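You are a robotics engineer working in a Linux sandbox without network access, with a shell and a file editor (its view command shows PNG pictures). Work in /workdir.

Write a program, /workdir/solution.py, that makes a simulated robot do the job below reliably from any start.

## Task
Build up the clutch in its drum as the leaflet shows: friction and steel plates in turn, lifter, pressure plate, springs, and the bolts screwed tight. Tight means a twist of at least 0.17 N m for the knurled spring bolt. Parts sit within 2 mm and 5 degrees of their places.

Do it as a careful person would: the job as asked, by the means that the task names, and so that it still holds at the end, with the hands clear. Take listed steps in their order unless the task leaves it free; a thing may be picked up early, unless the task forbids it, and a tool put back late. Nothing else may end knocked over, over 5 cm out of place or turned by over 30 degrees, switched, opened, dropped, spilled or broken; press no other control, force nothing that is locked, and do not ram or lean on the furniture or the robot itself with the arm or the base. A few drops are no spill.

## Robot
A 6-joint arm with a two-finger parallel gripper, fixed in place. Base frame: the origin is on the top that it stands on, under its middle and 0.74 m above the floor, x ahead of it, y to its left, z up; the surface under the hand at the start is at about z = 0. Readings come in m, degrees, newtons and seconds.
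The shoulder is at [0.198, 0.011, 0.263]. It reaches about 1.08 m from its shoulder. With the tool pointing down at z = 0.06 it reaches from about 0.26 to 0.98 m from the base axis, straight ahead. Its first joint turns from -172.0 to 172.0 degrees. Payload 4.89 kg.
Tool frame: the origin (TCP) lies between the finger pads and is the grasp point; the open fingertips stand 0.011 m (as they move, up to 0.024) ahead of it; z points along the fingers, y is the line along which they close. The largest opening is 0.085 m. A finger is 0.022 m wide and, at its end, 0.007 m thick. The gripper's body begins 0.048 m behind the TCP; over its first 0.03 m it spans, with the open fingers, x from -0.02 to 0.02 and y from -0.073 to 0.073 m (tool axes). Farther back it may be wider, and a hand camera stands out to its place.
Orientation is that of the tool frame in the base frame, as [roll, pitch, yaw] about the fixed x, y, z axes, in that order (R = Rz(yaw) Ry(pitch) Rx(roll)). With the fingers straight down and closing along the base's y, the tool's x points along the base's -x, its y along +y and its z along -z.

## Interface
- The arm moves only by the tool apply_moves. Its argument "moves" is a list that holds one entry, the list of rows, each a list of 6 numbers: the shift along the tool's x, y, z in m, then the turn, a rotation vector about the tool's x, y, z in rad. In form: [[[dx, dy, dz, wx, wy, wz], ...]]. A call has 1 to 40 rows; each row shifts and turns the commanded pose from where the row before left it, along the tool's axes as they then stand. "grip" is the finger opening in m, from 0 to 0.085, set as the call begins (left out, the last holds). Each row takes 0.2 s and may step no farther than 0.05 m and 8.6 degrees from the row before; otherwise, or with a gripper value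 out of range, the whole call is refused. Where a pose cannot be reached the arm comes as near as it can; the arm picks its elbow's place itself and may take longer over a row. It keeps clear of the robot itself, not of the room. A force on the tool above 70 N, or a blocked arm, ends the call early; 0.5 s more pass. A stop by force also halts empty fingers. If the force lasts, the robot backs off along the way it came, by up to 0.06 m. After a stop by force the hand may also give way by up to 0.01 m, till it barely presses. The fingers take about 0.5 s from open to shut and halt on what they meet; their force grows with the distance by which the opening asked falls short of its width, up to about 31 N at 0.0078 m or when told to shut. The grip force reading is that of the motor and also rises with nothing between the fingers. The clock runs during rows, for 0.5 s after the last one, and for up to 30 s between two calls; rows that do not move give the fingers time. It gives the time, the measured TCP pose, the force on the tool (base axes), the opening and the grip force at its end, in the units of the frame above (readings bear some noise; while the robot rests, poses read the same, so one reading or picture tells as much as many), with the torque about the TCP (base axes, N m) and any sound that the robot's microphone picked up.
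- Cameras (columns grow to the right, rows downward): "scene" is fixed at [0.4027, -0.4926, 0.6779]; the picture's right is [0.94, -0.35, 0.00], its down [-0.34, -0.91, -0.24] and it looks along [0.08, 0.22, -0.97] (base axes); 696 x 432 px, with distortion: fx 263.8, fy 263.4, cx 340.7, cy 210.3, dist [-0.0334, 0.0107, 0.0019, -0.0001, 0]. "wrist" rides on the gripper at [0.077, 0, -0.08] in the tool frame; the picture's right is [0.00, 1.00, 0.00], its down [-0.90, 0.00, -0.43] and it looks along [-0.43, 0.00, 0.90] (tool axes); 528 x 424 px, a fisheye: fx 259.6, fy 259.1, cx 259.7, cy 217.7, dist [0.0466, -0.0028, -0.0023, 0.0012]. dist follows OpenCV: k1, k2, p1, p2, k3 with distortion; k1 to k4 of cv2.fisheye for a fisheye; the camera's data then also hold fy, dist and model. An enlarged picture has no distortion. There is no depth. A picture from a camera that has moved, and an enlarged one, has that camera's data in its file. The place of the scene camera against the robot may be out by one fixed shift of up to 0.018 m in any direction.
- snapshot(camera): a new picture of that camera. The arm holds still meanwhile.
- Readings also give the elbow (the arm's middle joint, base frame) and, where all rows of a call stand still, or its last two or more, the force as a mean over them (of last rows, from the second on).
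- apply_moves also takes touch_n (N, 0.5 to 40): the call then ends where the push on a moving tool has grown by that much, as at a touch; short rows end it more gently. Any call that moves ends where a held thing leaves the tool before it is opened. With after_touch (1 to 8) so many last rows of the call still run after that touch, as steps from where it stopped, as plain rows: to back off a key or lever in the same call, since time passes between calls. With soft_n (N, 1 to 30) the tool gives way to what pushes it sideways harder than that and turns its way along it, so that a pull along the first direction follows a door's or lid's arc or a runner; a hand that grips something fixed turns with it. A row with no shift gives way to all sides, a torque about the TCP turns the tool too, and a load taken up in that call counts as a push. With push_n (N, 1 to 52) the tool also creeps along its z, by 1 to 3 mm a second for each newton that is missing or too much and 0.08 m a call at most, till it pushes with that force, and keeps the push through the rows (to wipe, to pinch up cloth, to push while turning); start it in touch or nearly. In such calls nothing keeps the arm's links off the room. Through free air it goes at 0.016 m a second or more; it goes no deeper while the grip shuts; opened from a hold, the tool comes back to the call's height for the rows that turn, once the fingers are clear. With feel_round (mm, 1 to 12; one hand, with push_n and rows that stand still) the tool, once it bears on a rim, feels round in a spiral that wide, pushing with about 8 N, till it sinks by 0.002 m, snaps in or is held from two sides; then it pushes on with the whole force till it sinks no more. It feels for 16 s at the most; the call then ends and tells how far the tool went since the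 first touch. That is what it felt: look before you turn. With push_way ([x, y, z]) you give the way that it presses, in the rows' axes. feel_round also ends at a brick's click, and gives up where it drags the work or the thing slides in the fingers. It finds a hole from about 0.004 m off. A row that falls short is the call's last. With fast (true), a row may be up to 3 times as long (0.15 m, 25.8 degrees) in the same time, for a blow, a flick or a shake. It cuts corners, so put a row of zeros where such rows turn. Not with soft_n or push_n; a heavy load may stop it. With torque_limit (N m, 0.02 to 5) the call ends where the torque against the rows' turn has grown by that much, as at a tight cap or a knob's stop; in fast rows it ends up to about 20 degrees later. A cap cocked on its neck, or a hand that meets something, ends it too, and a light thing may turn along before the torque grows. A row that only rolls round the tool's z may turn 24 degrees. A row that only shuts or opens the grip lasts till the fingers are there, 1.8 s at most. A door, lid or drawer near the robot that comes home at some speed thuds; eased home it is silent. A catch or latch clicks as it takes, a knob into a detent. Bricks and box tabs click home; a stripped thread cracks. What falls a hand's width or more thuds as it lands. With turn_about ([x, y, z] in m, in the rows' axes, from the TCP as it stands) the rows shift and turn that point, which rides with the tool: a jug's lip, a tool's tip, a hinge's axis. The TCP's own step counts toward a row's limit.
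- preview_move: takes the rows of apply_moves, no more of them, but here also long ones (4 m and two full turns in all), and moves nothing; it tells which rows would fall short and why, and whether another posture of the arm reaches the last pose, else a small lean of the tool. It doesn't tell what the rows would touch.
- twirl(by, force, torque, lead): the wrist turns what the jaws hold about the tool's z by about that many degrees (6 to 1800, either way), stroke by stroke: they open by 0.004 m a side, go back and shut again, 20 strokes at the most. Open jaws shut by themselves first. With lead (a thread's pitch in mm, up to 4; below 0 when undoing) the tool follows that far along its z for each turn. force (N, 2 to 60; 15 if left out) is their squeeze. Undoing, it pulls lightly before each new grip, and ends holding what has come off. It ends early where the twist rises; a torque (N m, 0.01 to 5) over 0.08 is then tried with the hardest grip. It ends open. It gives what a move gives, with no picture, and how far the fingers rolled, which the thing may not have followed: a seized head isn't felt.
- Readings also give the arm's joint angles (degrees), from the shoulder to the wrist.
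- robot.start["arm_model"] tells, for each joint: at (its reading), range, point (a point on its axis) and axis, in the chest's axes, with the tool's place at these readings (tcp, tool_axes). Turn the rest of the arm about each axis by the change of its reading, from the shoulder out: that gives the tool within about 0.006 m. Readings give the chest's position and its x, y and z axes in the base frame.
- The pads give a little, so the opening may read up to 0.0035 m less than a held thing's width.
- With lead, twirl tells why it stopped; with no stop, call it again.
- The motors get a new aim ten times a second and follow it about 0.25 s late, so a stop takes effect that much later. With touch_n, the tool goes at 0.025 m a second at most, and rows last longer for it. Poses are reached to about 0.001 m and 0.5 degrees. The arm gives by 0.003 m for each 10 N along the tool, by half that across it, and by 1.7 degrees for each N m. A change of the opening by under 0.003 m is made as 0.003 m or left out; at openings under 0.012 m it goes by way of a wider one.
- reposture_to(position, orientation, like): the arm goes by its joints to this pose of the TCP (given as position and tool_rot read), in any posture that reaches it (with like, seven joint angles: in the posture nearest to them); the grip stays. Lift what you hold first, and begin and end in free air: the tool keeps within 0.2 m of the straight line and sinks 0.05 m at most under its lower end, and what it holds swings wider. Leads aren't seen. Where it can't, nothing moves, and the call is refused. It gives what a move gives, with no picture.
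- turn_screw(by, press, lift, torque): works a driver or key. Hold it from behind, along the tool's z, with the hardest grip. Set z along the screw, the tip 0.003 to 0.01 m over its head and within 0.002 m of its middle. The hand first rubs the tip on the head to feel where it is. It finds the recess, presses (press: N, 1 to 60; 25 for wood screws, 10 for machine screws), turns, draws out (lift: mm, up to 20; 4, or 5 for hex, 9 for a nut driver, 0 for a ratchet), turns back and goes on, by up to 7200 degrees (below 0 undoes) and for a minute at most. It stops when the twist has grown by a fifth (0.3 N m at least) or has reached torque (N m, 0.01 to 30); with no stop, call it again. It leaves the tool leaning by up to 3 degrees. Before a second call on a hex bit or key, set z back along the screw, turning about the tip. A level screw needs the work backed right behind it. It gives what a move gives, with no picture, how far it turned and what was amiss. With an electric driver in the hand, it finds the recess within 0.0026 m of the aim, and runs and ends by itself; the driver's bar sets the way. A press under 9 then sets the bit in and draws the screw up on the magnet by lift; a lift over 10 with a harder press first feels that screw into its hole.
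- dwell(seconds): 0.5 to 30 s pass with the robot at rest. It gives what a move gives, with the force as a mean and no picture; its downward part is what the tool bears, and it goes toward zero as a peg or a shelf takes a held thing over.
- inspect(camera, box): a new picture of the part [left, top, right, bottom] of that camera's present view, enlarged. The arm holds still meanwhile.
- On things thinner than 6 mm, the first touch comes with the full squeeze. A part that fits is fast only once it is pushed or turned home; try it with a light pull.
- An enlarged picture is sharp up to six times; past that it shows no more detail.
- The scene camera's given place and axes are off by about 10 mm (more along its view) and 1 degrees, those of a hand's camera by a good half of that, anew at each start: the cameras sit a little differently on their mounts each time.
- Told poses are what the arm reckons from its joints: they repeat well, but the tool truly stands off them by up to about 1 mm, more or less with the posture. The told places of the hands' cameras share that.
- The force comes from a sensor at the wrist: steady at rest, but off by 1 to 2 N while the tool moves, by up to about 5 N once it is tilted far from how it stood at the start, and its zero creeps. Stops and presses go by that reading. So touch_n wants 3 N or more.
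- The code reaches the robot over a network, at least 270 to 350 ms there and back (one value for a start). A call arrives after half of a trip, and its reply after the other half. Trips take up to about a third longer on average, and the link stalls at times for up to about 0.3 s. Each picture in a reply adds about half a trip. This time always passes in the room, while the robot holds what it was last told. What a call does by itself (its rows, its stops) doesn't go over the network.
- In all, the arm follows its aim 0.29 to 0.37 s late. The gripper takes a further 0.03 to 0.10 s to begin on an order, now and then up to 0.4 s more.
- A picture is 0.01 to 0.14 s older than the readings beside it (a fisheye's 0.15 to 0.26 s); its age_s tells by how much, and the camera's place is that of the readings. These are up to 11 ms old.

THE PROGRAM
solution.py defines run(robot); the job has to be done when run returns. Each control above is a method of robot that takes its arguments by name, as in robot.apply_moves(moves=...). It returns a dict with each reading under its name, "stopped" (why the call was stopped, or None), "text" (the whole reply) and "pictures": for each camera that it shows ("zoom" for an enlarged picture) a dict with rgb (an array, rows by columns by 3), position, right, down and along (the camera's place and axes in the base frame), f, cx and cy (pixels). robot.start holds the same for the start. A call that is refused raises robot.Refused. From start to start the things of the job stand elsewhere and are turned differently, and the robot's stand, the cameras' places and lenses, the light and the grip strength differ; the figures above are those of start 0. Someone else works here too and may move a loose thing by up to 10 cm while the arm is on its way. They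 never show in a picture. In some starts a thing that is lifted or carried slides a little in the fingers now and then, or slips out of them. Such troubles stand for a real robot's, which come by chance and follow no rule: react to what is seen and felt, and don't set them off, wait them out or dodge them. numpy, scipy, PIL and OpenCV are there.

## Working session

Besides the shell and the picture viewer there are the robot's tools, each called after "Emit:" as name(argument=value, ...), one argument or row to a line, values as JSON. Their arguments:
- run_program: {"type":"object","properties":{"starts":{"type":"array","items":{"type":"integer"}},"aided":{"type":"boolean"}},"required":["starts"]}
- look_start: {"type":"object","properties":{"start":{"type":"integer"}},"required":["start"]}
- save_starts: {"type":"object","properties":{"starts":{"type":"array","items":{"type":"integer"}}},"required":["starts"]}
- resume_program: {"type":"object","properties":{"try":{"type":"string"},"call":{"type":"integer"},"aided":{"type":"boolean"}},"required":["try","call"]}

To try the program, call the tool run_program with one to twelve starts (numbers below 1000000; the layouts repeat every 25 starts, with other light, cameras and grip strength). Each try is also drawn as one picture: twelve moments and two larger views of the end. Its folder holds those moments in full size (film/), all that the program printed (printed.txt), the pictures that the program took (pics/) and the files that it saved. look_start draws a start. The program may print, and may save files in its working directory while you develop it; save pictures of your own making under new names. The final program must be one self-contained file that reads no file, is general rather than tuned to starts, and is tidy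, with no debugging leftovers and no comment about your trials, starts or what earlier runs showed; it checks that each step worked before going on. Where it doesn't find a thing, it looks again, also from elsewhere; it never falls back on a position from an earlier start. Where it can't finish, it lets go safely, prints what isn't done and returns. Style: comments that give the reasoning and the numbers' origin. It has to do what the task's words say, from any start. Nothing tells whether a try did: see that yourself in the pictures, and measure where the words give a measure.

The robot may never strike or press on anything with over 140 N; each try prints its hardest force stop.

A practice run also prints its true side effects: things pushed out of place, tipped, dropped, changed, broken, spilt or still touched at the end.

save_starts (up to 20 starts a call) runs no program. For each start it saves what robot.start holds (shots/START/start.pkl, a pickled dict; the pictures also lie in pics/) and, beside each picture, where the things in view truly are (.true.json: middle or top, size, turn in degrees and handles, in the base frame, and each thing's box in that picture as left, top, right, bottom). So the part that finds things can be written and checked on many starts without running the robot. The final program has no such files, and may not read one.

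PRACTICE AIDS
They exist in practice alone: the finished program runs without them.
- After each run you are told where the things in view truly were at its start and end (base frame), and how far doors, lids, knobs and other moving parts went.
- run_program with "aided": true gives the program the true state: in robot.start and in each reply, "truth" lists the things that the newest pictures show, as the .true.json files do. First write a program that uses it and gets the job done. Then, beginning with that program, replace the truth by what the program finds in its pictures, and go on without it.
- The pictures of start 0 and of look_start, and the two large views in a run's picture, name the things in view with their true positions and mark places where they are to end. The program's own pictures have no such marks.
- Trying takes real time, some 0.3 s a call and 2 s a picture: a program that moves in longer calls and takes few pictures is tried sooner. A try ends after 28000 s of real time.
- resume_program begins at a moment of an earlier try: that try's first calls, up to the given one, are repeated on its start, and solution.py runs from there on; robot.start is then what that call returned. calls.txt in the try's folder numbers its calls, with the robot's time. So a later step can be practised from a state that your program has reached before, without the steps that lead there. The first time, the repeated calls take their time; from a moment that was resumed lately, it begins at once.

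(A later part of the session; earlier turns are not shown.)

```bash
cd /workdir; cat src/60_plan.py; cat src/40_fit.py
```

```text
# ------------------------------------------------------------------------------ grips and plans

# pose: the tool in the part's frame. width: the gap at which the fingers meet the part. entry, squeeze
# and release: the gaps asked for on the way in, to take hold, and to let go. berth: the least room
# that the hand needs. skew: how the tool stands turned from its pose till the fingers square the part up.
Grip = namedtuple("Grip", "pose width entry squeeze release cost berth skew", defaults=[np.eye(4)])
# A tool pose at a part, the wrist's side, and the direction of the straight way out.
Reach = namedtuple("Reach", "cost tool side way")
Move = namedtuple("Move", "cost grip pick place")
RUN_IN = 45 * MM


def pinch(pose, width, depth, cost, play=10, berth=0.8):
    """Fingers closing on something that wide, their tips depth past the pose's origin (mm)."""
    return Grip(pose @ shift(z=depth * MM - fingertip(width * MM)), width * MM, (width + play) * MM, 0,
                (width + play) * MM, cost, berth * MM)


def pinches(frame, width, length, cost=0.0, bulk=np.zeros((0, 3)), play=10):
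    """Grips across the frame's y, at every angle to its z, along which a pad touches the part for
    at most that length (mm). The more of that line lies well within the pad, the less the part
    can swivel. The fingers keep clear of the points in bulk."""
    line = np.linspace(-length / 2, length / 2, 15)[:, None] * UP * MM
    grips = []
    for pitch, aside, depth in itertools.product(compass(36), range(-9, 10, 3), (1.5, 3, 4.5, 7, 10)):
        pose = turn(y=pitch) @ shift(aside * MM)
        x, _, z = carry(inverse(pose), line).T / MM
        held = ramp(np.minimum(11 - abs(x), depth - z), 0, 3.5).mean()
        x, y, z = carry(inverse(frame @ pose), bulk[:, :3]).T / MM
        in_the_way = (abs(abs(y) - width / 2 - 9.1) < 9) & (abs(x) < 12) & (z < depth + 1)
        if held > 0.3 and not in_the_way.any():
            grips.append(pinch(frame @ pose, width, depth, cost + 0.6 / held, play))
    return grips


def barrel_grips(shape, radius, low, high, cost=0.0):
    return pinches(shift(z=(low + high) / 2 * MM), 2 * radius, high - low, cost, shape.edges)


def end_grips(low, high):
    """End to end: of use only to fetch a part out of a corner."""
    return [pinch(shift(z=(low + high) / 2 * MM) @ turn(x=side * DEG) @ shift(aside * MM), high - low, depth,
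                  2 + abs(aside) / 10 + 2 / depth)
            for side in (-90, 90) for aside in range(-9, 10, 3) for depth in (2, 4, 6)]


def askew(grips):
    """Closing pads swing a lying cylinder into line, so the hand may also come at it slantwise."""
    return [grip._replace(skew=turn(x=angle * DEG), entry=grip.entry + abs(angle) / 2 * MM, cost=grip.cost + abs(angle) / 30)
            for grip in grips if grip.cost < 1.35 for angle in (-33, -17, 17, 33)]


def spread_grips(width, top, yaws):
    """The basket leaves no room outside a plate, so the fingers spread inside its bore. Only
    their last 5 mm are thin enough to go in."""
    return [Grip(turn(z=yaw) @ FINGERS_DOWN @ shift(z=(4.7 - top) * MM - fingertip(width * MM)), width * MM,
                 (width - 9) * MM, OPEN, (width - 5) * MM, 0.0, 0.0) for yaw in yaws]


def wall_grips(underside):
    """A plate pinched by its 13 mm wall, between two tabs or teeth. On a bare top, the fingertips
    have to go right down to its underside."""
    wall = turn(z=22.5 * DEG) @ shift(y=55.3 * MM)
    return (pinches(wall @ turn(y=90 * DEG), 13.3, 16, 1, play=14)
            + [pinch(wall @ FINGERS_DOWN @ side, 13.3, underside, 4, 14, -1) for side in spokes(2)])


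def boss_grips():
    """The pressure plate is held by its boss, clear of its face and of the ribs that run up to it."""
    bulk = np.vstack([copies(polyline([(12, 0, 8), (32, 0, 4)]), spokes(3, first=np.pi))]
                     + [circle(radius, 0.5) for radius in (16, 24)])
    return [grip for spoke in spokes(12)[:4] for grip in pinches(spoke @ shift(z=10 * MM), 24.2, 10, 0, bulk, 12)]


class Kind:
    """A kind of part. postures: those to look for; same: the turns that leave it looking the same;
    rests: how it lies on a flat top; grips: those to fit it with; fetch: more grips, with which a
    part that lies awkwardly is first laid somewhere better."""

    def __init__(self, name, count, shape, postures, same, rests, grips, fetch=()):
        self.name, self.count, self.shape, self.postures = name, count, shape, postures
        self.same, self.rests, self.grips, self.all_grips = np.array(same), rests, grips, grips + list(fetch)
        self.size = np.linalg.norm(shape.edges[:, :3], axis=1).max()
        self.small = self.size < 0.04
        self.spheres = np.pad(shape.edges[::len(shape.edges) // 60, :3], ((0, 0), (0, 1)))

    def agrees(self, seen, seat):
        """Whether a part seen in this pose is in that seat. Within a seat's own play and the error of
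        sight it can only be fully home; one that hangs on something is 8 mm higher or more."""
        tilt = min(tilt_of(seen @ same) for same in self.same)
        far, slant = (4.5, 10) if self.small else (2.3, 2.5)
        return apart(seen, seat)[0] < far * MM and tilt < slant * DEG


def lying(height, tilt=0):
    return shift(z=height * MM) @ turn(y=tilt * DEG)


FRICTION = Kind("friction plate", 3, FRICTION_SHAPE, spokes(120)[:15], spokes(8), [lying(1.75)],
                spread_grips(81.5, 1.5, compass(48)[:6]), wall_grips(1.75))
# The flat backs of the pads on two teeth square a steel plate up.
STEEL = Kind("steel plate", 2, STEEL_SHAPE, spokes(120)[:15], spokes(8), [lying(1)], spread_grips(77, 1, [0]), wall_grips(1))
PRESSURE = Kind("pressure plate", 1, PRESSURE_SHAPE, spokes(72)[:24], spokes(3), [lying(17)], boss_grips())
LIFTER = Kind("lifter", 1, LIFTER_SHAPE, any_way(), spokes(24), [lying(12.7), lying(10.4, 110)],
              barrel_grips(LIFTER_SHAPE, 5.9, 3, 13.3) + barrel_grips(LIFTER_SHAPE, 10.4, -1.8, 1.8, 1),
              barrel_grips(LIFTER_SHAPE, 4, -11.5, -3.5, 1) + end_grips(-12.7, 14.4))
SPRING = Kind("spring", 3, SPRING_SHAPE, any_way(90), spokes(24) + [spoke @ turn(x=np.pi) for spoke in spokes(24)],
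              [lying(8.25, 90)], barrel_grips(SPRING_SHAPE, 8.25, -1, 15, 0.1) + barrel_grips(SPRING_SHAPE, 8.25, -8, 8),
              end_grips(-15, 15) + askew(barrel_grips(SPRING_SHAPE, 8.25, -8, 8)))
BOLT = Kind("bolt", 3, BOLT_SHAPE, any_way(), spokes(24), [lying(12, 90)], barrel_grips(BOLT_SHAPE, 12, -5.4, 4.8),
            barrel_grips(BOLT_SHAPE, 2.85, -25, -9, 1.5) + end_grips(-27, 6))
KINDS = [FRICTION, STEEL, PRESSURE, SPRING, BOLT, LIFTER]


class Site:
    """A place where a part is taken up or set down, and how well the hand gets at it there.
    cost (grips x ways to hold the hand) is a first, hopeful rating till refine is called."""

    def __init__(self, arm, kind, pose, grips, solids, taking=False, seat=False):
        self.arm, self.kind, self.grips, self.solids, self.seat = arm, kind, grips, solids, seat
        self.refined = np.zeros(len(grips), bool)
        self.gaps = np.array([grip.entry if taking else grip.release for grip in grips])
        self.berths = np.array([grip.berth for grip in grips])
        self.sides = np.repeat([1, -1], len(kind.same))
        hands = np.array([grip.skew @ grip.pose if taking else grip.pose for grip in grips])
        self.tools = pose @ np.tile(kind.same, (2, 1, 1)) @ hands[:, None]
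        # Best is an upright hand whose fingers close level, with no joint near its limit.
        lean = np.arccos(-self.tools[..., 2, 2].clip(-1, 1))
        self.cost = np.where(lean < 68 * DEG, 0.3 * (lean / (50 * DEG)) ** 4 + 2 * abs(self.tools[..., 2, 1])
                             + 0.8 * (self.sides < 0), np.inf)
        live = np.nonzero(np.isfinite(self.cost))
        spare = arm.kin.spare(arm.kin.joints(self.tools[live], self.sides[live[1]]))
        self.cost[live] += np.nan_to_num(0.5 * ramp(spare, 12 * DEG, 0), nan=np.inf)
        live = np.isfinite(self.cost)
        self.cost[live] += np.where(room_round(place_spheres(self.tools[live], HAND_BODY[1::4]), solids, MM) < 0, np.inf, 0)
        widths = np.array([grip.width for grip in grips])
        for width in set(widths):
            live = np.nonzero(np.isfinite(self.cost) & (widths == width)[:, None])
            tips = [(x * PAD_HALF_WIDTH, y * (width / 2 + 3.5 * MM * (1 + back)), fingertip(width), 0)
                    for x, y, back in CORNERS]
            room = room_round(place_spheres(self.tools[live], np.array(tips)), solids, MM)
            self.cost[live] += np.where(room < self.berths[live[0]], np.inf, 0)

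    def room(self, tools, sides, gap):
        return self.arm.room(tools, self.arm.kin.joints(tools, sides), gap, self.solids, enough=5 * MM)

    def refine(self, indices):
        """Rates these grips with the whole arm. The fingertips must come close to what the part
        lies on, so the room to spare at their sides is judged 4 mm higher."""
        fresh = np.isin(np.arange(len(self.grips)), indices) & ~self.refined
        self.refined |= fresh
        for gap in set(self.gaps[fresh]):
            live = np.nonzero(np.isfinite(self.cost) & (fresh & (self.gaps == gap))[:, None])
            room, higher = (self.room(shift(z=up) @ self.tools[live], self.sides[live[1]], gap) for up in (0, 4 * MM))
            self.cost[live] += np.where(np.minimum(room, higher) < self.berths[live[0]], np.inf,
                                        1.5 * ramp(higher, 5 * MM, 0) ** 2 + 0.7 * ramp(room, 1.5 * MM, 0))

    def reach(self, index):
        """The best Reach for a grip that has a straight way in and out; None if none has."""
        self.refine([index])
        load = place_spheres(inverse(self.grips[index].pose)[None], self.kind.spheres)[0]
        for which in np.argsort(self.cost[index])[:np.isfinite(self.cost[index]).sum()][:4]:
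            tool, side = self.tools[index, which], self.sides[which]
            back = -tool[:3, 2]
            for way in unit([UP] if self.seat else [UP, UP + back, back] + [back + at[:3, 0] / 2 for at in spokes(6)]):
                poses = np.array([shift(*way * out) @ tool for out in np.linspace(0, RUN_IN, 10)])
                # Neither the hand nor the part may come closer to anything than it is at the site.
                hand = self.room(poses, side, self.gaps[index])
                part = room_round(place_spheres(poses, load), [] if self.seat else self.solids)
                if hand.min() > min(hand[0], 3 * MM) - 0.5 * MM and part.min() > min(part[0], 0) - 0.5 * MM:
                    return Reach(self.cost[index, which], tool, side, way)
        return None


def plan_move(pick, place):
    """The cheapest Move between two sites, or None. Grips are tried in the order of their first rating."""
    own = np.array([grip.cost for grip in pick.grips])

    def totals():
        return own + pick.cost.min(1) + place.cost.min(1)

    hoped, best = totals(), Move(np.inf, None, None, None)
    order = np.argsort(hoped)[:np.isfinite(hoped).sum()]
    for first in range(0, len(order), 40):
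        batch = order[first:first + 40]
        if hoped[batch[0]] > best.cost - 0.15:
            break
        pick.refine(batch)
        place.refine(batch[totals()[batch] < best.cost])
        for index in batch[np.argsort(totals()[batch])]:
            if totals()[index] < best.cost:
                ends = pick.reach(index), place.reach(index)
                if all(ends) and own[index] + ends[0].cost + ends[1].cost < best.cost:
                    best = Move(own[index] + ends[0].cost + ends[1].cost, pick.grips[index], *ends)
    return best if best.grip else None


# ---------------------------------------------------------------- fitting shapes to pictures

def polyline(corners, pitch=2.0, closed=False):
    """Edge points (x, y, z, direction) along a line through corners given in mm."""
    corners = np.array(list(corners) + list(corners[:closed]), float)
    rows = []
    for a, b in zip(corners, corners[1:]):
        count = max(1, round(np.linalg.norm(b - a) / pitch))
        rows += [np.r_[(a + (b - a) * (i + 0.5) / count) * MM, unit(b - a)] for i in range(count)]
    return np.array(rows)


def circle(radius, height, pitch=2.0):
    angles = compass(round(2 * np.pi * radius / pitch))
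    cos, sin = np.cos(angles), np.sin(angles)
    return np.c_[radius * MM * cos, radius * MM * sin, height * MM + 0 * cos, -sin, cos, 0 * cos]


def rectangle(x, y, height, pitch):
    return polyline([(x, y, height), (-x, y, height), (-x, -y, height), (x, -y, height)], pitch, closed=True)


def copies(edges, poses):
    return np.vstack([np.c_[carry(pose, edges[:, :3]), edges[:, 3:] @ pose[:3, :3].T] for pose in poses])


def spokes(count, radius=0.0, first=0.0):
    """Frames at even angles round z, radius mm out."""
    return [turn(z=first + angle) @ shift(radius * MM) for angle in compass(count)]


def hidden(points, eye, solids, graze=0.4 * MM):
    middle = points.sum(0) / max(len(points), 1)
    spread = np.linalg.norm(points - middle, axis=1).max(initial=0)
    sight = unit(eye - middle)
    depth = np.zeros(len(points))
    for solid in solids:
        offset = solid.pose[:3, 3] - middle
        if offset @ offset - max(offset @ sight, 0) ** 2 < (spread + solid.bound) ** 2:
            depth += solid.chord(points, eye)
    return depth > graze


class Shape:
    """What a thing looks like: its edges, the round solids (barrels) whose flanks show as edges
    too, and the solids that hide them. paint is a colour and the radii (mm) between which it shows;
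    tone makes the picture that edges are sought in."""

    def __init__(self, solids, edges, barrels=(), paint=None, tone=even_tone, outline_only=False):
        self.solids, self.edges, self.barrels = solids, np.vstack(edges), barrels
        self.paint, self.tone, self.outline_only = paint, tone, outline_only

    def at(self, pose):
        return [solid.moved(pose) for solid in self.solids]

    def seen_from(self, eye, pose):
        """The edge points that show from the eye, with the ways along and across the edge."""
        eye = carry(inverse(pose), eye)
        edges = [self.edges]
        for barrel in self.barrels:
            x, y, _ = carry(inverse(barrel.pose), eye)
            _, radius, half = barrel.size
            if np.hypot(x, y) > radius:
                count = round(half / (0.7 * MM))
                flank = np.tile([radius, 0, 0, 0, 0, 1], (count, 1))
                flank[:, 2] = half * ((2 * np.arange(count) + 1) / count - 1)
                aside = np.arccos(radius / np.hypot(x, y))
                edges.append(copies(flank, [barrel.pose @ turn(z=np.arctan2(y, x) + a) for a in (-aside, aside)]))
        edges = np.vstack(edges)
        across = np.cross(edges[:, 3:], unit(edges[:, :3] - eye))
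        keep = (np.linalg.norm(across, axis=1) > 0.3) & ~hidden(edges[:, :3], eye, self.solids)
        points, ways, across = edges[keep, :3], edges[keep, 3:], unit(across[keep])
        if self.outline_only:
            left, right = (hidden(2 * (points + side * across) - eye, eye, self.solids, 0)
                           for side in (-0.3 * MM, 0.3 * MM))
            points, ways, across = (rows[left != right] for rows in (points, ways, across))
        return carry(pose, points), ways @ pose[:3, :3].T, across @ pose[:3, :3].T


def find_edges(shape, pose, views, reach, others=()):
    """Looks across each of the shape's edge points for the three clearest edges within reach.
    Returns the points, the ways across, the pixel sizes, the offsets found and how clear each is."""
    found = []
    for view in views:
        points, ways, across = shape.seen_from(view.eye, pose)
        keep = view.frames(points) & ~hidden(points, view.eye, view.hand + list(others))
        points, ways, across = points[keep], ways[keep], across[keep]
        grain = view.grain(points.sum(0) / max(len(points), 1))
        count = max(round(2 * reach / grain), 4) + 3
        steps = np.arange(-count, count + 1) * grain / 2
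        strip = (points[:, None, None] + across[:, None, None] * steps[:, None, None]
                 + ways[:, None, None] * grain * np.array([-1.0, 0.0, 1.0])[:, None])
        profile = np.atleast_3d(view.read(shape.tone, strip).mean(2))
        slope = np.linalg.norm(profile[:, 4:] - profile[:, :-4], axis=-1)
        before, middle, after = slope[:, :-2], slope[:, 1:-1], slope[:, 2:]
        peaks = middle * ((middle > before) & (middle >= after))
        # Each peak's place is the top of a parabola through it and its neighbours.
        between = (after - before) / np.maximum(2 * (2 * middle - before - after), 1e-6)
        offsets = steps[3:-3] + between.clip(-0.5, 0.5) * grain / 2
        clear = ramp(peaks, 0.04, 0.2) * np.sqrt(peaks / (peaks.max(1, keepdims=True) + 1e-6))
        best = np.argsort(-peaks, axis=1)[:, :3]
        found.append((points, across, np.full(len(points), grain),
                      np.take_along_axis(offsets, best, 1), np.take_along_axis(clear, best, 1)))
    return [np.concatenate(column) for column in zip(*found)]


def support(shape, pose, views, others=(), slack=0.4 * MM):
    """The share of the shape's edges that the pictures show where this pose puts them."""
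    _, _, grain, offsets, clear = find_edges(shape, pose, views, 2.5 * slack, others)
    near = ramp(abs(offsets) / np.maximum(slack, 0.8 * grain[:, None]), 1.5, 0.5)
    return (clear * near).max(1).sum() / max(len(grain), 20)


def fit(shape, pose, views, reach=3 * MM, give=(10, 10, 10, 20, 20, 20), others=(), frame=np.eye(4)):
    """Refines a pose till the shape's edges lie on those in the pictures. give is how far (mm,
    degrees; the frame's axes) the pose may be off; it holds back whatever the pictures do not
    settle. A single descent easily locks onto a neighbouring edge, so many are run side by side."""
    guess, chance = pose, np.random.default_rng(0)
    axes = np.kron(np.eye(2), frame[:3, :3]) / (np.array(give) * np.repeat([MM, DEG], 3))
    stiffness = axes @ axes.T
    for near, descents in ((reach, 48), (reach / 2, 12), (0.5 * MM, 1)):
        points, across, grain, offsets, clear = find_edges(shape, pose, views, 1.3 * near, others)
        if len(points) < 10:
            break
        slopes = np.c_[across, np.cross(points - pose[:3, 3], across)]
        drift = np.r_[pose[:3, 3] - guess[:3, 3], rotvec(pose @ inverse(guess))]
        spread = np.linalg.cholesky(np.linalg.inv(slopes.T @ slopes * 16 / (len(points) * near ** 2) + stiffness))
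        steps = np.vstack([np.zeros(6), chance.normal(size=(descents - 1, 6)) @ spread.T])
        for width in np.geomspace(near, 0.5 * MM, 7):
            width = np.maximum(width, grain)
            likely = clear / (1 + ((offsets - (steps @ slopes.T)[..., None]) / width[:, None]) ** 2) ** 2
            chosen = offsets[np.arange(len(points)), likely.argmax(-1)]
            pull = slopes.T * (likely.max(-1) / width ** 2)[:, None]
            steps = np.linalg.solve(pull @ slopes + stiffness,
                                    pull @ chosen[..., None] - (stiffness @ drift)[:, None])[..., 0]
        step = steps[(likely.max(-1).sum(-1) - (((steps + drift) @ axes) ** 2).sum(-1)).argmax()]
        pose = shift(*pose[:3, 3] + step[:3]) @ turn(*step[3:]) @ shift(*-pose[:3, 3]) @ pose
    return pose


def ring_mean(evidence, inner, outer, pitch):
    radius = np.linalg.norm(level_grid(np.zeros(3), outer * MM, pitch), axis=-1) / MM
    ring = ((radius >= inner) & (radius <= outer)).astype(np.float32)
    return cv2.filter2D(evidence, -1, ring / ring.sum())


def spots(shape, view, solids):
    """Yields (score, point) where the picture shows a patch of the shape's colour and size."""
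    colour, inner, outer = shape.paint
    pitch = (1.5 + outer / 40) * MM
    grid = level_grid(view.target, 0.4, pitch)
    shown, paint = view.shows(grid, solids), view.read(colour, grid)
    patch, other = np.float32(paint * shown), np.float32(np.where(shown, 1 - paint, 0.4))
    score = ring_mean(patch, inner, outer, pitch) * ring_mean(other, outer + 10, outer + 17, pitch) ** 2
    for value, pose in best_places(grid, [np.eye(4)], lambda _: score * (score > 0.25), (outer + 10) * MM):
        yield value, pose[:3, 3]


def slider(shape, view, centre, half, pitch):
    """Makes a function that slides the shape, in given postures, over the level plane through the
    centre, and yields (score, pose), best first. The score tells how well the edges' directions
    agree, whatever their contrast, and whether the shape's colour is where it should be."""
    grid = level_grid(centre, half + np.linalg.norm(shape.edges[:, :3], axis=1).max(), pitch)
    fine = view.read(shape.tone, grid[:, :, None] + CORNERS[::2] * [pitch / 4, pitch / 4, 0]).mean(2)
    down, right = np.gradient(np.atleast_3d(cv2.GaussianBlur(fine, (0, 0), 0.6)), axis=(0, 1))
    # Squaring a gradient as a complex number makes dark-to-light and light-to-dark the same.
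    field = ((right + 1j * down) ** 2).sum(-1)
    field *= view.shows(grid) / (ndimage.maximum_filter(abs(field), 5) + 0.08 ** 2)
    field = [cv2.GaussianBlur(part.astype(np.float32), (0, 0), 0.8) for part in (field.real, field.imag)]
    weight = 1.0 * (abs(grid - centre).max(-1) <= half)
    if shape.paint is not None:
        colour, inner, outer = shape.paint
        weight *= ramp(ring_mean(view.read(colour, grid), inner, outer, pitch), 0.15, 0.6)

    def scores(posture):
        points, ways, _ = shape.seen_from(view.eye, shift(*centre) @ posture)
        spots, ahead = (view.hit(view.project(at), centre[2]) for at in (points, points + 0.1 * MM * ways))
        normals = -(unit(ahead - spots) @ [1, 1j, 0]) ** 2
        cells = np.rint((spots - centre)[:, :2] / pitch).astype(int)
        size = abs(cells).max()
        stencil = np.zeros((2 * size + 1,) * 2, np.complex64)
        np.add.at(stencil, (cells[:, 1] + size, cells[:, 0] + size), normals / len(normals))
        return sum(cv2.filter2D(part, -1, kernel, borderType=cv2.BORDER_CONSTANT)
                   for part, kernel in zip(field, (stencil.real, stencil.imag))) * weight

    return lambda postures: best_places(grid, postures, scores, 0.025)


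def outlines(shape, postures, view, solids):
    """Yields (score, point) where the picture shows the shape's outline: for a dark part on a dark mat."""
    for tile in level_grid(view.target, 0.24, 0.12).reshape(-1, 3):
        if view.frames(tile + 0.04 * CORNERS * [1, 1, 0]).any():
            for value, pose in itertools.islice(slider(shape, view, tile, 0.06, MM)(postures), 3):
                if view.shows(pose[None, :3, 3], solids)[0]:
                    yield value, pose[:3, 3]


def locate(shape, postures, views, centre, half, pitch, others):
    """The best pose near the centre, from two views, as (support, pose). In each posture the best
    places in the two pictures are joined up by crossing their rays."""
    sliders = [slider(shape, view, centre, half, pitch) for view in views]
    eyes = np.array([view.eye for view in views])
    guesses = []
    for posture in postures:
        places = [next(slide([posture]), (0, shift(*centre))) for slide in sliders]
        rays = unit([pose[:3, 3] for _, pose in places] - eyes)
        off_ray = np.eye(3) - rays[:, :, None] * rays[:, None]
        point = np.linalg.lstsq(np.vstack(off_ray), (off_ray @ eyes[..., None]).ravel(), rcond=None)[0]
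        miss = np.linalg.norm(off_ray[0] @ (point - eyes[0]))
        guesses.append((places[0][0] * places[1][0] / (1 + (miss / (3 * MM)) ** 2), shift(*point) @ posture))
    poses = [fit(shape, pose, views, others=others) for _, pose in sorted(guesses, key=lambda guess: -guess[0])[:5]]
    return max(((support(shape, pose, views, others), pose) for pose in poses), key=lambda place: place[0])
```

```bash
cd /workdir; free -m; cat /sys/fs/cgroup/memory.max /sys/fs/cgroup/memory.peak /sys/fs/cgroup/memory.events 2>/dev/null; df -h /workdir | tail -1; du -sh runs; nproc; cat dev/mock.py | head -120
```

```text
               total        used        free      shared  buff/cache   available
Mem:            3984         315        3746          13          92        3669
Swap:              0           0           0
/dev/vda        252G  3.9G   78G   5% /
2.4G	runs
2
# whole job on a kinematic mock; layouts from old survey data (number) or from a run folder
exec(open('/workdir/dev/data.py').read())
import traceback
KK=dict(fri=FRICTION,ste=STEEL,pre=PRESSURE,lif=LIFTER,spr=SPRING,bol=BOLT)
VERB=os.environ.get('V')
def say(*a): pass
def P(T): return f"({T[0,3]/MM:.0f} {T[1,3]/MM:.0f} {T[2,3]/MM:.0f} t{tilt_of(T)/DEG:.0f})"
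class Mock:
    class Refused(Exception): pass
    def __init__(s,start):
        s.start=start; a=Arm(s); s.kin=a.kin; s.pose=a.pose; s.side=a.side; s.gap=a.gap; s.t=0; s.turns=0; s.flips=0
    def rep(s,**k):
        lim=s.kin.limits.copy(); s.kin.limits+=np.array([-3,3])*DEG
        q=s.kin.joints(s.pose,s.side)[0]; s.kin.limits=lim
        assert np.isfinite(q).all(),'unreachable'
        return dict(dict(stopped=None,t=s.t,position=s.pose[:3,3].tolist(),tool_rot=Rotation.from_matrix(s.pose[:3,:3]).as_euler('xyz',degrees=True),contact_force=[0,0,0],ft_torque=[0,0,0.3*(s.gap<0.03)],finger_gap=s.gap,finger_force=0,**{'joint angles':np.insert(q/DEG,2,0)}),**k)
    def apply_moves(s,moves,grip=None,**k):
        assert 1<=len(moves[0])<=40
        for r in moves[0]:
            roll=np.linalg.norm(r[:5])<1e-9
            assert np.linalg.norm(r[:3])<=0.05 and np.linalg.norm(r[3:])<=(24 if roll else 8.6)*DEG,r
            s.pose=s.pose@shift(*r[:3])@turn(*r[3:]); s.t+=0.2
        s.t+=1
        if grip is not None: s.gap=grip if grip else (J.grip.width if J.held else 0.024)
        return s.rep()
    def reposture_to(s,position,orientation,like):
        s.pose=shift(*position); s.pose[:3,:3]=Rotation.from_euler('xyz',orientation,degrees=True).as_matrix(); s.side=np.sign(like[5]); s.flips+=1; s.t+=3
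        return s.rep()
    def twirl(s,by,**k):
        s.turns+=by/360; stop=s.turns>6; s.t+=by/13
        if stop: s.turns=0
        return s.rep(stopped='rose' if stop else None,strokes=1,**{'fingers rolled':by})
def survey(b):
    b.arm.line(shift(z=max(0.34-b.arm.pose[2,3],0))@b.arm.pose,0.02)
    if S.isdigit():
        s=int(S); F={**pickle.load(open('dev/fx0.pkl','rb')),**pickle.load(open('dev/fx1.pkl','rb'))}[s]
        b.drum,b.leaflet,b.fixtures=CAL[s][0],F[0],dict(zip(LOW_FIXTURES,F[1:]))
        b.loose=[Part(KK[k],b.at_rest(KK[k],o['P'])) for k in KK for o in pickle.load(open(f'dev/loc_{k}.pkl','rb')) if o['s']==s]
    else:
        L=pickle.load(open(S+'/L.pkl','rb')); b.drum,b.leaflet,b.fixtures=L['drum'],L['leaflet'],{LOW_FIXTURES[i]:p for i,p in L['fixtures'].items()}
        parts=next((e['parts'] for e in L['L'] if 'confirm' in e.get('by',[])),L['parts'])
        b.loose=[Part(KK[n[:3]],p) for n,p,f in parts]
    lf,b.leaflet=b.leaflet,None; b.hover(b.drum[:3,3],0); b.leaflet=lf
    print('  missing',[k.name for k in KINDS if b.missing(k)]) if len(b.loose)<13 else 0
def review(b):
    m=b.drum[:3,3]+0.085*UP; E=[]
    for _ in range(2):
        assert b.camera.go_see(m,0.17,b.solids(),UP,E); E.append((b.arm.pose@b.camera.mount)[:3,3]-m)
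    return []
_lose=Job.lose
def lose(j,part):
    _lose(j,part); j.strays.pop(); part.pose=j.bench.at_rest(part.kind,shift(z=-SPREAD_RISE*bool(j.grip and j.grip.squeeze and 0))@part.pose); j.bench.loose.append(part)
def search(b,kind):
    p=Part(kind,b.drum); p.pose=next(b.parking(p))[0]; b.loose.append(p)
_take=Job.take
ln=lambda T:int(round(np.arccos(-T[2,2].clip(-1,1))/DEG))
def take(j,part,m):
    aside=traceback.extract_stack()[-2].name=='lay_aside'
    if VERB or aside or m.cost>2.5: OUT.append(f"{'*' if aside else ''}{part.kind.name[:3]}{P(part.pose)} {m.cost:.1f} w{m.grip.width/MM:.0f} {ln(m.pick.tool)}/{ln(m.place.tool)}")
    _take(j,part,m)
_go=Job.go_to
def go_to(j,reach,gap=None):
    try: _go(j,reach,gap)
    except Trouble:
        if not os.environ.get('D'): raise
        a=j.arm; load = None if j.held is None else place_spheres(inverse(j.grip.pose)[None], j.held.kind.spheres)[0]
        goal=shift(*reach.way*RUN_IN)@reach.tool; e=a.kin.joints(goal,reach.side)[0]; W=j.bench.solids(); g=max(a.gap,gap or 0)
        print('NOWAY',j.held and j.held.kind.name,P(a.pose),(a.q/DEG).round(),'->',P(goal),(e/DEG).round(),'gap',g)
        ends=np.array([a.q,e]); print(' end room',a.room(a.kin.poses(ends),ends,g,W,load)/MM)
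        c=a.kin.to_plane(ends)
        for k in (0,1):
            w=np.tile(c[k],(8,1)); w[:,2]+=np.arange(8)*0.03; q=a.kin.from_plane(w); print(' up',(a.room(a.kin.poses(q),q,g,W,load)/MM).round(),(a.kin.spare(q)/DEG).round())
        for up in (0,0.1,0.2):
            w=np.linspace(c[0],c[1],14); w[:,2]+=up; q=a.kin.from_plane(w); print(' across',up,(a.room(a.kin.poses(q),q,g,W,load)/MM).round(),(a.room(a.kin.poses(q),q,g,[],load)/MM).round(),(a.kin.spare(q)/DEG).min().round())
        raise SystemError
Job.go_to=go_to
Bench.survey,Bench.review,Bench.confirm,Bench.search,Job.check_hold,Job.lose,Job.take=survey,review,lambda *a:True,search,lambda j:None,lose,take
for S in sys.argv[1:]:
    n=int(S.split('start')[-1])%25; OUT=[]; t=time.time()
    R=Mock(pickle.load(open(f'shots/{n}/start.pkl','rb'))); J=Job(R)
    try: J.work(); J.stand_clear()
    except SystemError: pass
    except Exception: traceback.print_exc(limit=-4)
    print(S,'undone',len(J.undone()),'t',round(R.t),'flips',R.flips,'cpu',round(time.time()-t),' | '.join(OUT),flush=True)
```

```bash
cd /workdir; cat src/10_body.py; cat src/20_arm.py
```

```text
# ---------------------------------------------------------------------------- the robot's body

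OPEN = 85 * MM
PAD_HALF_WIDTH = 11 * MM


def fingertip(gap):
    """How far the fingertips stand ahead of the TCP. Each rides on a 57.5 mm link, which gives
    the stated 11 mm when open and 24 mm when nearly shut."""
    return np.sqrt((57.5 * MM) ** 2 - (gap / 2 - 5.5 * MM) ** 2) - 33 * MM


def beads(a, b, radius, count):
    """Spheres (x, y, z, radius) in a row from a to b."""
    return np.c_[np.linspace(a, b, count), np.full(count, radius)]


# The hand's body and camera as spheres in the tool frame. The radii hold 3 mm to spare, the camera's
# 8 mm, as its place on the mount varies.
HAND_BODY = np.vstack([beads((0, -22, -70), (0, 22, -70), 24, 3), beads((0, -18, -90), (0, 18, -90), 24, 2),
                       beads((0, 0, -120), (0, 0, -270), 46, 7), beads((-41, -6, -94), (-41, 6, -94), 22, 2),
                       beads((-41, -6, -112), (-41, 6, -112), 22, 2), [55, 0, -113, 16], [80, 0, -97, 28]]) * MM


@lru_cache(64)
def finger_spheres(gap):
    """The fingers' linkages, and their pads. These have to work close to things, so they are given
    by bare points on their outline."""
    tip, half = fingertip(gap) / MM, gap / 2 / MM
    links, pad = [], [beads((-11, half + 3.5, tip), (11, half + 3.5, tip), 0, 5)]
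    for y, width, end in ((half, 11, tip), (half + 7, 11, tip), (half + 13, 7, tip - 5.5)):
        pad += [beads((x, y, end), (x, y, tip - 38), 0, 9) for x in (-width, width)]
        pad.append(beads((-width / 2, y, end), (width / 2, y, end), 0, 3))
    for x in (-7, 7):
        links += [beads((x, half + 7.5, tip - 45), (1.7 * x, 13, -78), 11, 6),
                  beads((x, half + 26, tip - 51), (1.7 * x, 47 + 0.4 * half, -80), 11, 5)]
    return [np.vstack(group) * [MM, side * MM, MM, MM] for group in (links, pad) for side in (-1, 1)]


# A rough hand (fingers, body, camera last), with the berth that the robot keeps from itself.
HAND_BULK = np.vstack([beads((0, -35, -10), (0, 35, -10), 36, 2), beads((0, -45, -60), (0, 45, -60), 42, 2),
                       beads((-8, 0, -100), (0, 0, -220), 58, 3), [80, 0, -97, 34]]) * MM


class Kinematics:
    """Closed-form kinematics of the arm, sized from robot.start. The wrist has two postures: on
    side 1 the hand hangs beyond the forearm's end and reaches far; on side -1 it hangs short of
    it and reaches close to the robot."""

    def __init__(self, start):
        model = start["arm_model"]
        point = np.array(model["point"]) + [0, 0, start["chest position"][2]]
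        across = np.array(model["axis"][1])

        def in_plane(v):
            return np.linalg.norm(v - across * (v @ across))

        self.foot = point[0]
        self.upper = in_plane(point[3] - point[1])
        self.fore = in_plane(point[4] - point[3])
        self.offset = (point[5] - point[0]) @ across
        self.wrist = abs((point[6] - point[5]) @ model["axis"][5])
        self.tool = (np.array(model["tcp"]) - model["point"][5]) @ model["axis"][6]
        # The third listed joint is a dummy. The arm halts 5 degrees short of the stated ranges.
        # Elbow and wrist are also kept from stretching out and from folding onto the arm.
        self.limits = (np.delete(model["range"], 2, 0) + [8, -8]) * DEG
        self.limits[2] = 16 * DEG, 153 * DEG
        self.limits[4] = 18 * DEG, 140 * DEG

    def to_plane(self, q):
        """Joint angles with shoulder, elbow and first wrist joint replaced by the wrist's reach,
        height and pitch: straight lines in these terms make level, predictable paths."""
        c = np.array(q, float)
        bend = c[..., 1] + c[..., 2]
        reach = self.upper * np.sin(c[..., 1]) + self.fore * np.sin(bend)
        height = self.upper * np.cos(c[..., 1]) + self.fore * np.cos(bend)
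        c[..., 1], c[..., 2], c[..., 3] = reach, height, bend - c[..., 3]
        return c

    def from_plane(self, c):
        """The reverse of to_plane; NaN where the wrist is out of reach."""
        q = np.array(c, float)
        cosine = ((q[..., 1] ** 2 + q[..., 2] ** 2 - self.upper ** 2 - self.fore ** 2)
                  / (2 * self.upper * self.fore))
        elbow = np.arccos(np.where(abs(cosine) <= 1, cosine, np.nan))
        shoulder = (np.arctan2(q[..., 1], q[..., 2])
                    - np.arctan2(self.fore * np.sin(elbow), self.upper + self.fore * np.cos(elbow)))
        q[..., 1], q[..., 2], q[..., 3] = shoulder, elbow, shoulder + elbow - q[..., 3]
        return q

    def longest_reach(self, height):
        stretch = self.limits[2, 0] + 0.1 * DEG
        span = self.upper ** 2 + self.fore ** 2 + 2 * self.upper * self.fore * np.cos(stretch)
        return np.sqrt(np.maximum(span - height ** 2, 0))

    @staticmethod
    def _axes(swing, pitch):
        out = np.stack([np.cos(swing), np.sin(swing), 0 * swing], -1)
        sin, cos = np.sin(pitch)[:, None], np.cos(pitch)[:, None]
        return out, np.cross(UP, out), cos * out - sin * UP, -cos * UP - sin * out

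    def joints(self, poses, side):
        """Joint angles for each pose; a row of NaN where it is out of reach."""
        poses = np.asarray(poses).reshape(-1, 4, 4)
        x, z = poses[:, :3, 0], poses[:, :3, 2]
        centre = poses[:, :3, 3] - self.tool * z - self.foot
        ratio = self.offset / np.maximum(np.hypot(centre[:, 0], centre[:, 1]), 1e-6)
        swing = np.arctan2(centre[:, 1], centre[:, 0]) - np.arcsin(np.where(ratio < 0.9, ratio, np.nan))
        out, across, _, _ = self._axes(swing, swing)
        pitch = np.arctan2(-side * (z * out).sum(1), -side * z[:, 2])
        ahead = self._axes(swing, pitch)[2]
        first = centre - self.wrist * ahead
        roll = np.arctan2((np.cross(-ahead, x) * z).sum(1), -(ahead * x).sum(1))
        lean = side * np.arccos(np.clip((z * across).sum(1), -1, 1))
        q = self.from_plane(np.c_[swing, (first * out).sum(1), first[:, 2], pitch, lean, roll])
        q[:, 3] = self.limits[3].mean() + wrap(q[:, 3] - self.limits[3].mean())
        q[~(self.spare(q) >= 0)] = np.nan
        return q

    def spare(self, q):
        """How far the joint that is nearest to a limit still is from it."""
        q = np.where(np.arange(6) == 4, abs(q), q)
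        return np.minimum(q - self.limits[:, 0], self.limits[:, 1] - q).min(-1)

    def poses(self, q):
        c = self.to_plane(np.atleast_2d(q))
        out, across, ahead, under = self._axes(c[:, 0], c[:, 3])
        z = np.sin(c[:, 4:5]) * under + np.cos(c[:, 4:5]) * across
        x = -np.cos(c[:, 5:]) * ahead - np.sin(c[:, 5:]) * np.cross(z, ahead)
        at = (self.foot + c[:, 1:2] * out + c[:, 2:3] * UP + self.offset * across
              + self.wrist * ahead + self.tool * z)
        poses = np.tile(np.eye(4), (len(c), 1, 1))
        poses[:, :3] = np.stack([x, np.cross(z, x), z, at], -1)
        return poses

    def link_spheres(self, q):
        """Spheres round the wrist with half the forearm, round the elbow with the upper arm, and
        round the base and shoulder. The wrist housings are 40 mm in radius and the big joints
        60 mm; the rest is spare."""
        c = self.to_plane(q)
        out, across, ahead, _ = self._axes(c[:, 0], c[:, 3])
        foot = np.tile(self.foot, (len(q), 1))
        elbow = foot + self.upper * (np.sin(q[:, 1:2]) * out + np.cos(q[:, 1:2]) * UP)
        first = foot + c[:, 1:2] * out + c[:, 2:3] * UP
        second = first + self.offset * across

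        def row(a, b, radius, count):
            centres = np.linspace(a, b, count, axis=1)
            return np.concatenate([centres, np.full((len(q), count, 1), radius)], -1)

        side = 0.138 * across
        groups = ([row((elbow + first) / 2, first, 0.05, 5), row(first - 0.035 * across, second, 0.055, 5),
                   row(second - 0.03 * ahead, second + self.wrist * ahead, 0.055, 4)],
                  [row(foot + side, elbow + side, 0.06, 9), row(elbow, elbow + 1.15 * side, 0.07, 4)],
                  [row(foot - 0.14 * UP, foot + 0.02 * UP, 0.075, 4), row(foot, foot + 1.15 * side, 0.075, 4)])
        return [np.concatenate(group, 1) for group in groups]


class Solid:
    """An obstacle: a box (half sizes) or a tube (inner and outer radius, half height)."""

    def __init__(self, pose, size, is_tube):
        self.pose, self.size, self.is_tube = pose, np.array(size, float), is_tube
        self.bound = np.linalg.norm(self.size[1:] if is_tube else self.size)

    def distance(self, points):
        """Signed distance from the surface."""
        x, y, z = abs(self.pose[:3, :3].T @ (points.reshape(-1, 3) - self.pose[:3, 3]).T)
        if self.is_tube:
            radius = np.sqrt(x * x + y * y)
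            over = np.array([np.maximum(self.size[0] - radius, radius - self.size[1]), z - self.size[2]])
        else:
            over = np.array([x, y, z]) - self.size[:, None]
        return (np.sqrt((np.maximum(over, 0) ** 2).sum(0)) + np.minimum(over.max(0), 0)).reshape(points.shape[:-1])

    def chord(self, points, eye):
        """How much of the line from each point to the eye runs inside."""
        start = (points - self.pose[:3, 3]) @ self.pose[:3, :3]
        way = (eye - points) @ self.pose[:3, :3] + 1e-12

        def slab(k):
            middle, half = -start[:, k] / way[:, k], self.size[k] / abs(way[:, k])
            return middle - half, middle + half

        def barrel(radius):
            speed = (way[:, :2] ** 2).sum(1)
            middle = -(start[:, :2] * way[:, :2]).sum(1) / speed
            half = np.sqrt(np.maximum(middle ** 2 + (radius ** 2 - (start[:, :2] ** 2).sum(1)) / speed, 0))
            return middle - half, middle + half

        def common(*spans):
            enter, leave = zip(*spans)
            return np.maximum(np.min(leave, 0).clip(0, 1) - np.max(enter, 0).clip(0, 1), 0)

        if not self.is_tube:
            share = common(slab(0), slab(1), slab(2))
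        else:
            share = common(slab(2), barrel(self.size[1]))
            if self.size[0] > 0:
                share -= common(slab(2), barrel(self.size[0]))
        return share * np.linalg.norm(way, axis=1)

    def moved(self, pose):
        return Solid(pose @ self.pose, self.size, self.is_tube)


def box(pose, x, y, z):
    """A box that spans these ranges (mm) in the pose's frame."""
    spans = np.array([x, y, z], float) * MM
    return Solid(pose @ shift(*spans.mean(1)), (spans[:, 1] - spans[:, 0]) / 2, False)


def tube(pose, radius, low, high, bore=None):
    """A cylinder or tube (mm) along the pose's z."""
    size = np.array([-radius if bore is None else bore, radius, (high - low) / 2]) * MM
    return Solid(pose @ shift(z=(low + high) / 2 * MM), size, True)


# The robot's own plate, the pedestal under it and the mast on it.
ROBOT_STAND = [box(np.eye(4), (-115, 160), (-225, 135), (76, 102)), tube(np.eye(4), 135, 0, 80),
               tube(shift(-0.07, -0.17), 35, 100, 1200)]
ROBOT_COLUMN = tube(shift(0.06), 80, 0, 350)
BENCH_TOP = box(np.eye(4), (-3000, 3000), (-3000, 3000), (-500, 0))
# Parts that have not been found yet may stand this high anywhere.
CLUTTER = BENCH_TOP.moved(shift(z=35 * MM))


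def room_round(spheres, solids, enough=0.03):
    """The least free distance of each set of spheres (sets x spheres x 4), capped at enough."""
    centres, radii = spheres[..., :3], spheres[..., 3]
    middle = centres.mean(1)
    extent = (np.linalg.norm(centres - middle[:, None], axis=-1) + radii).max(1)
    room = np.full(len(spheres), enough)
    for solid in solids:
        near = np.flatnonzero((solid.distance(middle) - extent < room) & (room > -3 * MM))
        if len(near):
            room[near] = np.minimum(room[near], (solid.distance(centres[near]) - radii[near]).min(1))
    return room


def room_between(these, those):
    far = np.linalg.norm(these[:, :, None, :3] - those[:, None, :, :3], axis=-1)
    return (far - these[:, :, None, 3] - those[:, None, :, 3]).min((1, 2))


def place_spheres(poses, spheres):
    centres = spheres[:, :3] @ poses[:, :3, :3].transpose(0, 2, 1) + poses[:, None, :3, 3]
    return np.concatenate([centres, np.broadcast_to(spheres[:, 3:], centres.shape[:2] + (1,))], -1)



# -------------------------------------------------------------------------------------- motion

class Arm:
    """Moves the arm along checked paths and keeps track of its commanded pose."""

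    def __init__(self, robot):
        self.robot = robot
        self.kin = Kinematics(robot.start)
        self.note(robot.start)
        self.opening = min(self.gap, OPEN)

    def note(self, reply):
        self.reply = reply
        self.aim = self.pose = shift(*reply["position"])
        self.pose[:3, :3] = Rotation.from_euler("xyz", reply["tool_rot"], degrees=True).as_matrix()
        self.q = np.delete(reply["joint angles"], 2) * DEG
        self.side = np.sign(self.q[4])
        self.gap = reply["finger_gap"]
        self.force = np.array(reply.get("mean force", reply["contact_force"]))

    def room(self, poses, q, gap, solids, load=None, enough=0.03):
        """The free distance round arm, hand and load (spheres in the tool frame) at each pose;
        -1 where the pose is out of reach."""
        room = np.where(np.isfinite(q).all(1), enough, -1.0)
        live = np.flatnonzero(room > 0)
        if len(live):
            outer, upper, base = self.kin.link_spheres(q[live])
            inner = np.concatenate([upper, base], 1)
            bulk = place_spheres(poses[live], HAND_BULK)
            room[live] = np.min([room_between(bulk, inner), room_between(outer[:, 4::2], inner) - 0.015,
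                                 room_between(bulk[:, -1:], outer[:, :8]) + 0.012,
                                 room_round(np.concatenate([outer, upper], 1), solids, enough)], 0)
        for group in [HAND_BODY] + finger_spheres(gap) + ([] if load is None else [load]):
            live = np.flatnonzero(room > -3 * MM)
            if len(live):
                room[live] = np.minimum(room[live], room_round(place_spheres(poses[live], group), solids, enough))
        return room

    def follow(self, poses, grip=None, **options):
        """Runs through the poses, one row each. Returns why the arm stopped early, or None."""
        if grip is not None:
            self.opening = options["grip"] = float(np.clip(grip, 0, OPEN))
        for first in range(0, len(poses), 40):
            batch = poses[first:first + 40]
            steps = [inverse(a) @ b for a, b in zip([self.aim] + batch, batch)]
            rows = [[*map(float, step[:3, 3]), *map(float, rotvec(step))] for step in steps]
            self.note(self.robot.apply_moves(moves=[rows], **options))
            options.pop("grip", None)
            if any(key.startswith("out of reach") for key in self.reply):
                raise Trouble("the arm fell short of a pose")
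            if "left the tool" in (self.reply["stopped"] or ""):
                raise Slipped("the part left the fingers")
            if self.reply["stopped"]:
                return self.reply["stopped"]
            self.aim = batch[-1]
        return None

    def glide(self, poses, grip=None):
        """A move through free air. At its end the arm stands where it is commanded, give or take
        half a millimetre, so the reading is used to keep the reckoned command from drifting."""
        stopped = self.follow(poses + poses[-1:] * 2, grip)
        if stopped:
            raise Trouble(stopped)
        far, turned = apart(self.aim, self.pose)
        self.aim = blend(self.aim, self.pose, 1.0 if far > 3 * MM or turned > 1.5 * DEG else 0.3)

    def line(self, pose, step=0.01):
        self.glide(straight(self.aim, pose, step))

    def roll_to(self, angle, grip=None):
        """Turns the last joint alone to this angle."""
        by = angle - self.q[5]
        self.glide([self.aim @ turn(z=part) for part in np.linspace(0, by, 2 + int(abs(by) / (20 * DEG)))[1:]], grip)

    def feel(self, way, force=4.0, step=1.5 * MM):
        """Shifts the tool by this vector unless it meets something first; tells whether it did."""
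        return bool(self.follow(straight(self.aim, shift(*way) @ self.aim, step), touch_n=force))

    def rest(self, rows=2, grip=None):
        self.follow([self.aim] * rows, grip)

    def settle(self, pose, tolerance=0.3 * MM):
        """Nudges the tool onto the pose: single moves end up to 1 mm and half a degree off."""
        for _ in range(5):
            far, turned = apart(self.pose, pose)
            if far < tolerance and turned < 0.6 * DEG:
                break
            nudged = blend(self.pose, pose, 0.75) @ inverse(self.pose) @ self.aim
            self.follow(straight(self.aim, nudged, 5 * MM) + [nudged])

    def route(self, start, end, gap, solids, load):
        """Tool poses on a free path between two sets of joint angles; None if none is found.
        A way is a row of points in the terms of Kinematics.to_plane."""
        kin, ends = self.kin, np.array([start, end])
        tcp = kin.poses(ends)[:, :3, 3]
        end_room = self.room(kin.poses(ends), ends, gap, solids, load)

        def is_free(way):
            if not (kin.spare(kin.from_plane(way)) >= min(kin.spare(start), 0) - DEG).all():
                return False
            q = self._even_steps(way)
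            poses = kin.poses(q)
            # 20 mm of room on the way; less only close to an end that has less itself.
            from_ends = np.linalg.norm(poses[:, None, :3, 3] - tcp, axis=-1)
            need = np.minimum((np.minimum(end_room, 0.012) - MM + 0.1 * from_ends).min(1), 0.02)
            return (self.room(poses, q, gap, solids, load) >= need).all()

        a, b = kin.to_plane(ends)
        ways = itertools.chain(filter(is_free, self._arches(a, b, *tcp[:, 2])), self._detours(a, b, is_free))
        return next((kin.poses(self._even_steps(way)) for way in ways), None)

    def _arches(self, a, b, first_height, last_height):
        """Ways up, across and down again. The low ones come first, so that a load that slips has not
        far to fall."""
        kin, share = self.kin, np.linspace(0, 1, 41)
        for height, bulge in itertools.product((0, 0.07, 0.1, 0.13, 0.17, 0.23, 0.3, 0.38),
                                               (0, 0.08, -0.08, 0.18, -0.2)):
            across = np.linspace(a, b, len(share))
            wanted = np.maximum(np.linspace(first_height, last_height, len(share)), height)
            at_shoulder_height = across * [1, 0, 0, 1, 1, 1] + [0, 0.5, 0, 0, 0, 0]
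            across[:, 2] = wanted - kin.poses(kin.from_plane(at_shoulder_height))[:, 2, 3]
            across[:, 1] += bulge * abs(np.sin(np.pi * share)) ** 0.5
            across[:, 1] = np.minimum(across[:, 1], kin.longest_reach(across[:, 2]))
            yield np.vstack([np.linspace(a, across[0], 12), across, np.linspace(across[-1], b, 12)])

    @staticmethod
    def _detours(a, b, is_free):
        """For the tight spots: grows a tree of free legs from either end, by chance, and joins them."""
        chance, stride = np.random.default_rng(0), np.array([0.15, 0.06, 0.06, 0.25, 0.25, 0.35])
        trees = [a[None]], [b[None]]
        for order in (1, -1) * 200:
            own, other = trees[::order]
            way = own[chance.integers(len(own))]
            tip = way[-1] + chance.uniform(0, 0.4) * (other[0][0] - way[-1]) + chance.normal(size=6) * stride
            leg = np.linspace(way[-1], tip, 12)
            if is_free(leg):
                own.append(np.vstack([way, leg]))
                nearest = min(other, key=lambda branch: np.linalg.norm((branch[-1] - tip) / stride))
                bridge = np.linspace(tip, nearest[-1], 30)
                if is_free(bridge):
                    yield np.vstack([own[-1], bridge, nearest[::-1]])[::order]

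    def _even_steps(self, way):
        """Joint angles along a way in rows of at most 35 mm and 7 degrees, eased in and out."""
        q = self.kin.from_plane(way)
        poses = self.kin.poses(q)
        turns = Rotation.from_matrix(poses[:, :3, :3])
        cost = np.max([np.linalg.norm(np.diff(poses[:, :3, 3], axis=0), axis=1) / 0.035,
                       (turns[:-1].inv() * turns[1:]).magnitude() / (7 * DEG),
                       abs(np.diff(q, axis=0)).max(1) / (9 * DEG)], 0)
        done = np.r_[0, np.cumsum(cost + 1e-9)]
        pace = np.r_[0.3, 0.65, np.ones(max(0, int(np.ceil(done[-1] - 1.9)))), 0.65, 0.3]
        marks = np.r_[0, np.cumsum(pace)] * done[-1] / pace.sum()
        return self.kin.from_plane(np.stack([np.interp(marks, done, column) for column in way.T], 1))

    def _take(self, route, goal, grip=None):
        """The model is a little off the readings; that is faded out so that both ends are exact."""
        start, end = inverse(route[0]) @ self.aim, inverse(route[-1]) @ goal
        self.glide([route[i] @ blend(start, end, i / (len(route) - 1)) for i in range(1, len(route))], grip)

    def _gates(self, end, *bulk):
        """Free places to take the wrist to its other side, on the way to these joint angles. With the
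        hand held level that is a small swing of one joint."""
        for height, share, reach in itertools.product((0.02, 0.1, 0.25), (0.5, 0, 1), (0.45, 0.35, 0.6)):
            swing, *_, roll = self.q + share * (end - self.q)
            gate = self.kin.from_plane([[swing, reach, height, 90 * DEG, self.side * lean * DEG, roll]
                                        for lean in range(20, -21, -10)])
            if self.room(self.kin.poses(gate), gate, *bulk).min() > 0.028:
                yield gate[0], gate[-1]

    def _change_side(self, end, *bulk):
        """Changes the wrist's side, which rows cannot command, if there is a way on from there."""
        for before, after in itertools.islice(self._gates(end, *bulk), 3):
            route = self.route(self.q, before, *bulk)
            if route is not None and self.route(after, end, *bulk) is not None:
                self._take(route, route[-1])
                pose = self.kin.poses(after)[0]
                angles = Rotation.from_matrix(pose[:3, :3]).as_euler("xyz", degrees=True)
                self.note(self.robot.reposture_to(position=pose[:3, 3].tolist(), orientation=angles.tolist(),
                                                  like=np.insert(after / DEG, 2, 0).tolist()))
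                return

    def travel(self, goal, side, solids, grip=None, load=None):
        """Goes to the goal through free air; tells whether there was a way."""
        end, bulk = self.kin.joints(goal, side)[0], (max(self.gap, grip or 0), solids, load)
        if not np.isfinite(end).all():
            return False
        if side != self.side:
            self._change_side(end, *bulk)
        route = self.route(self.q, end, *bulk) if side == self.side else None
        if route is not None:
            self._take(route, goal, grip)
        return route is not None
```

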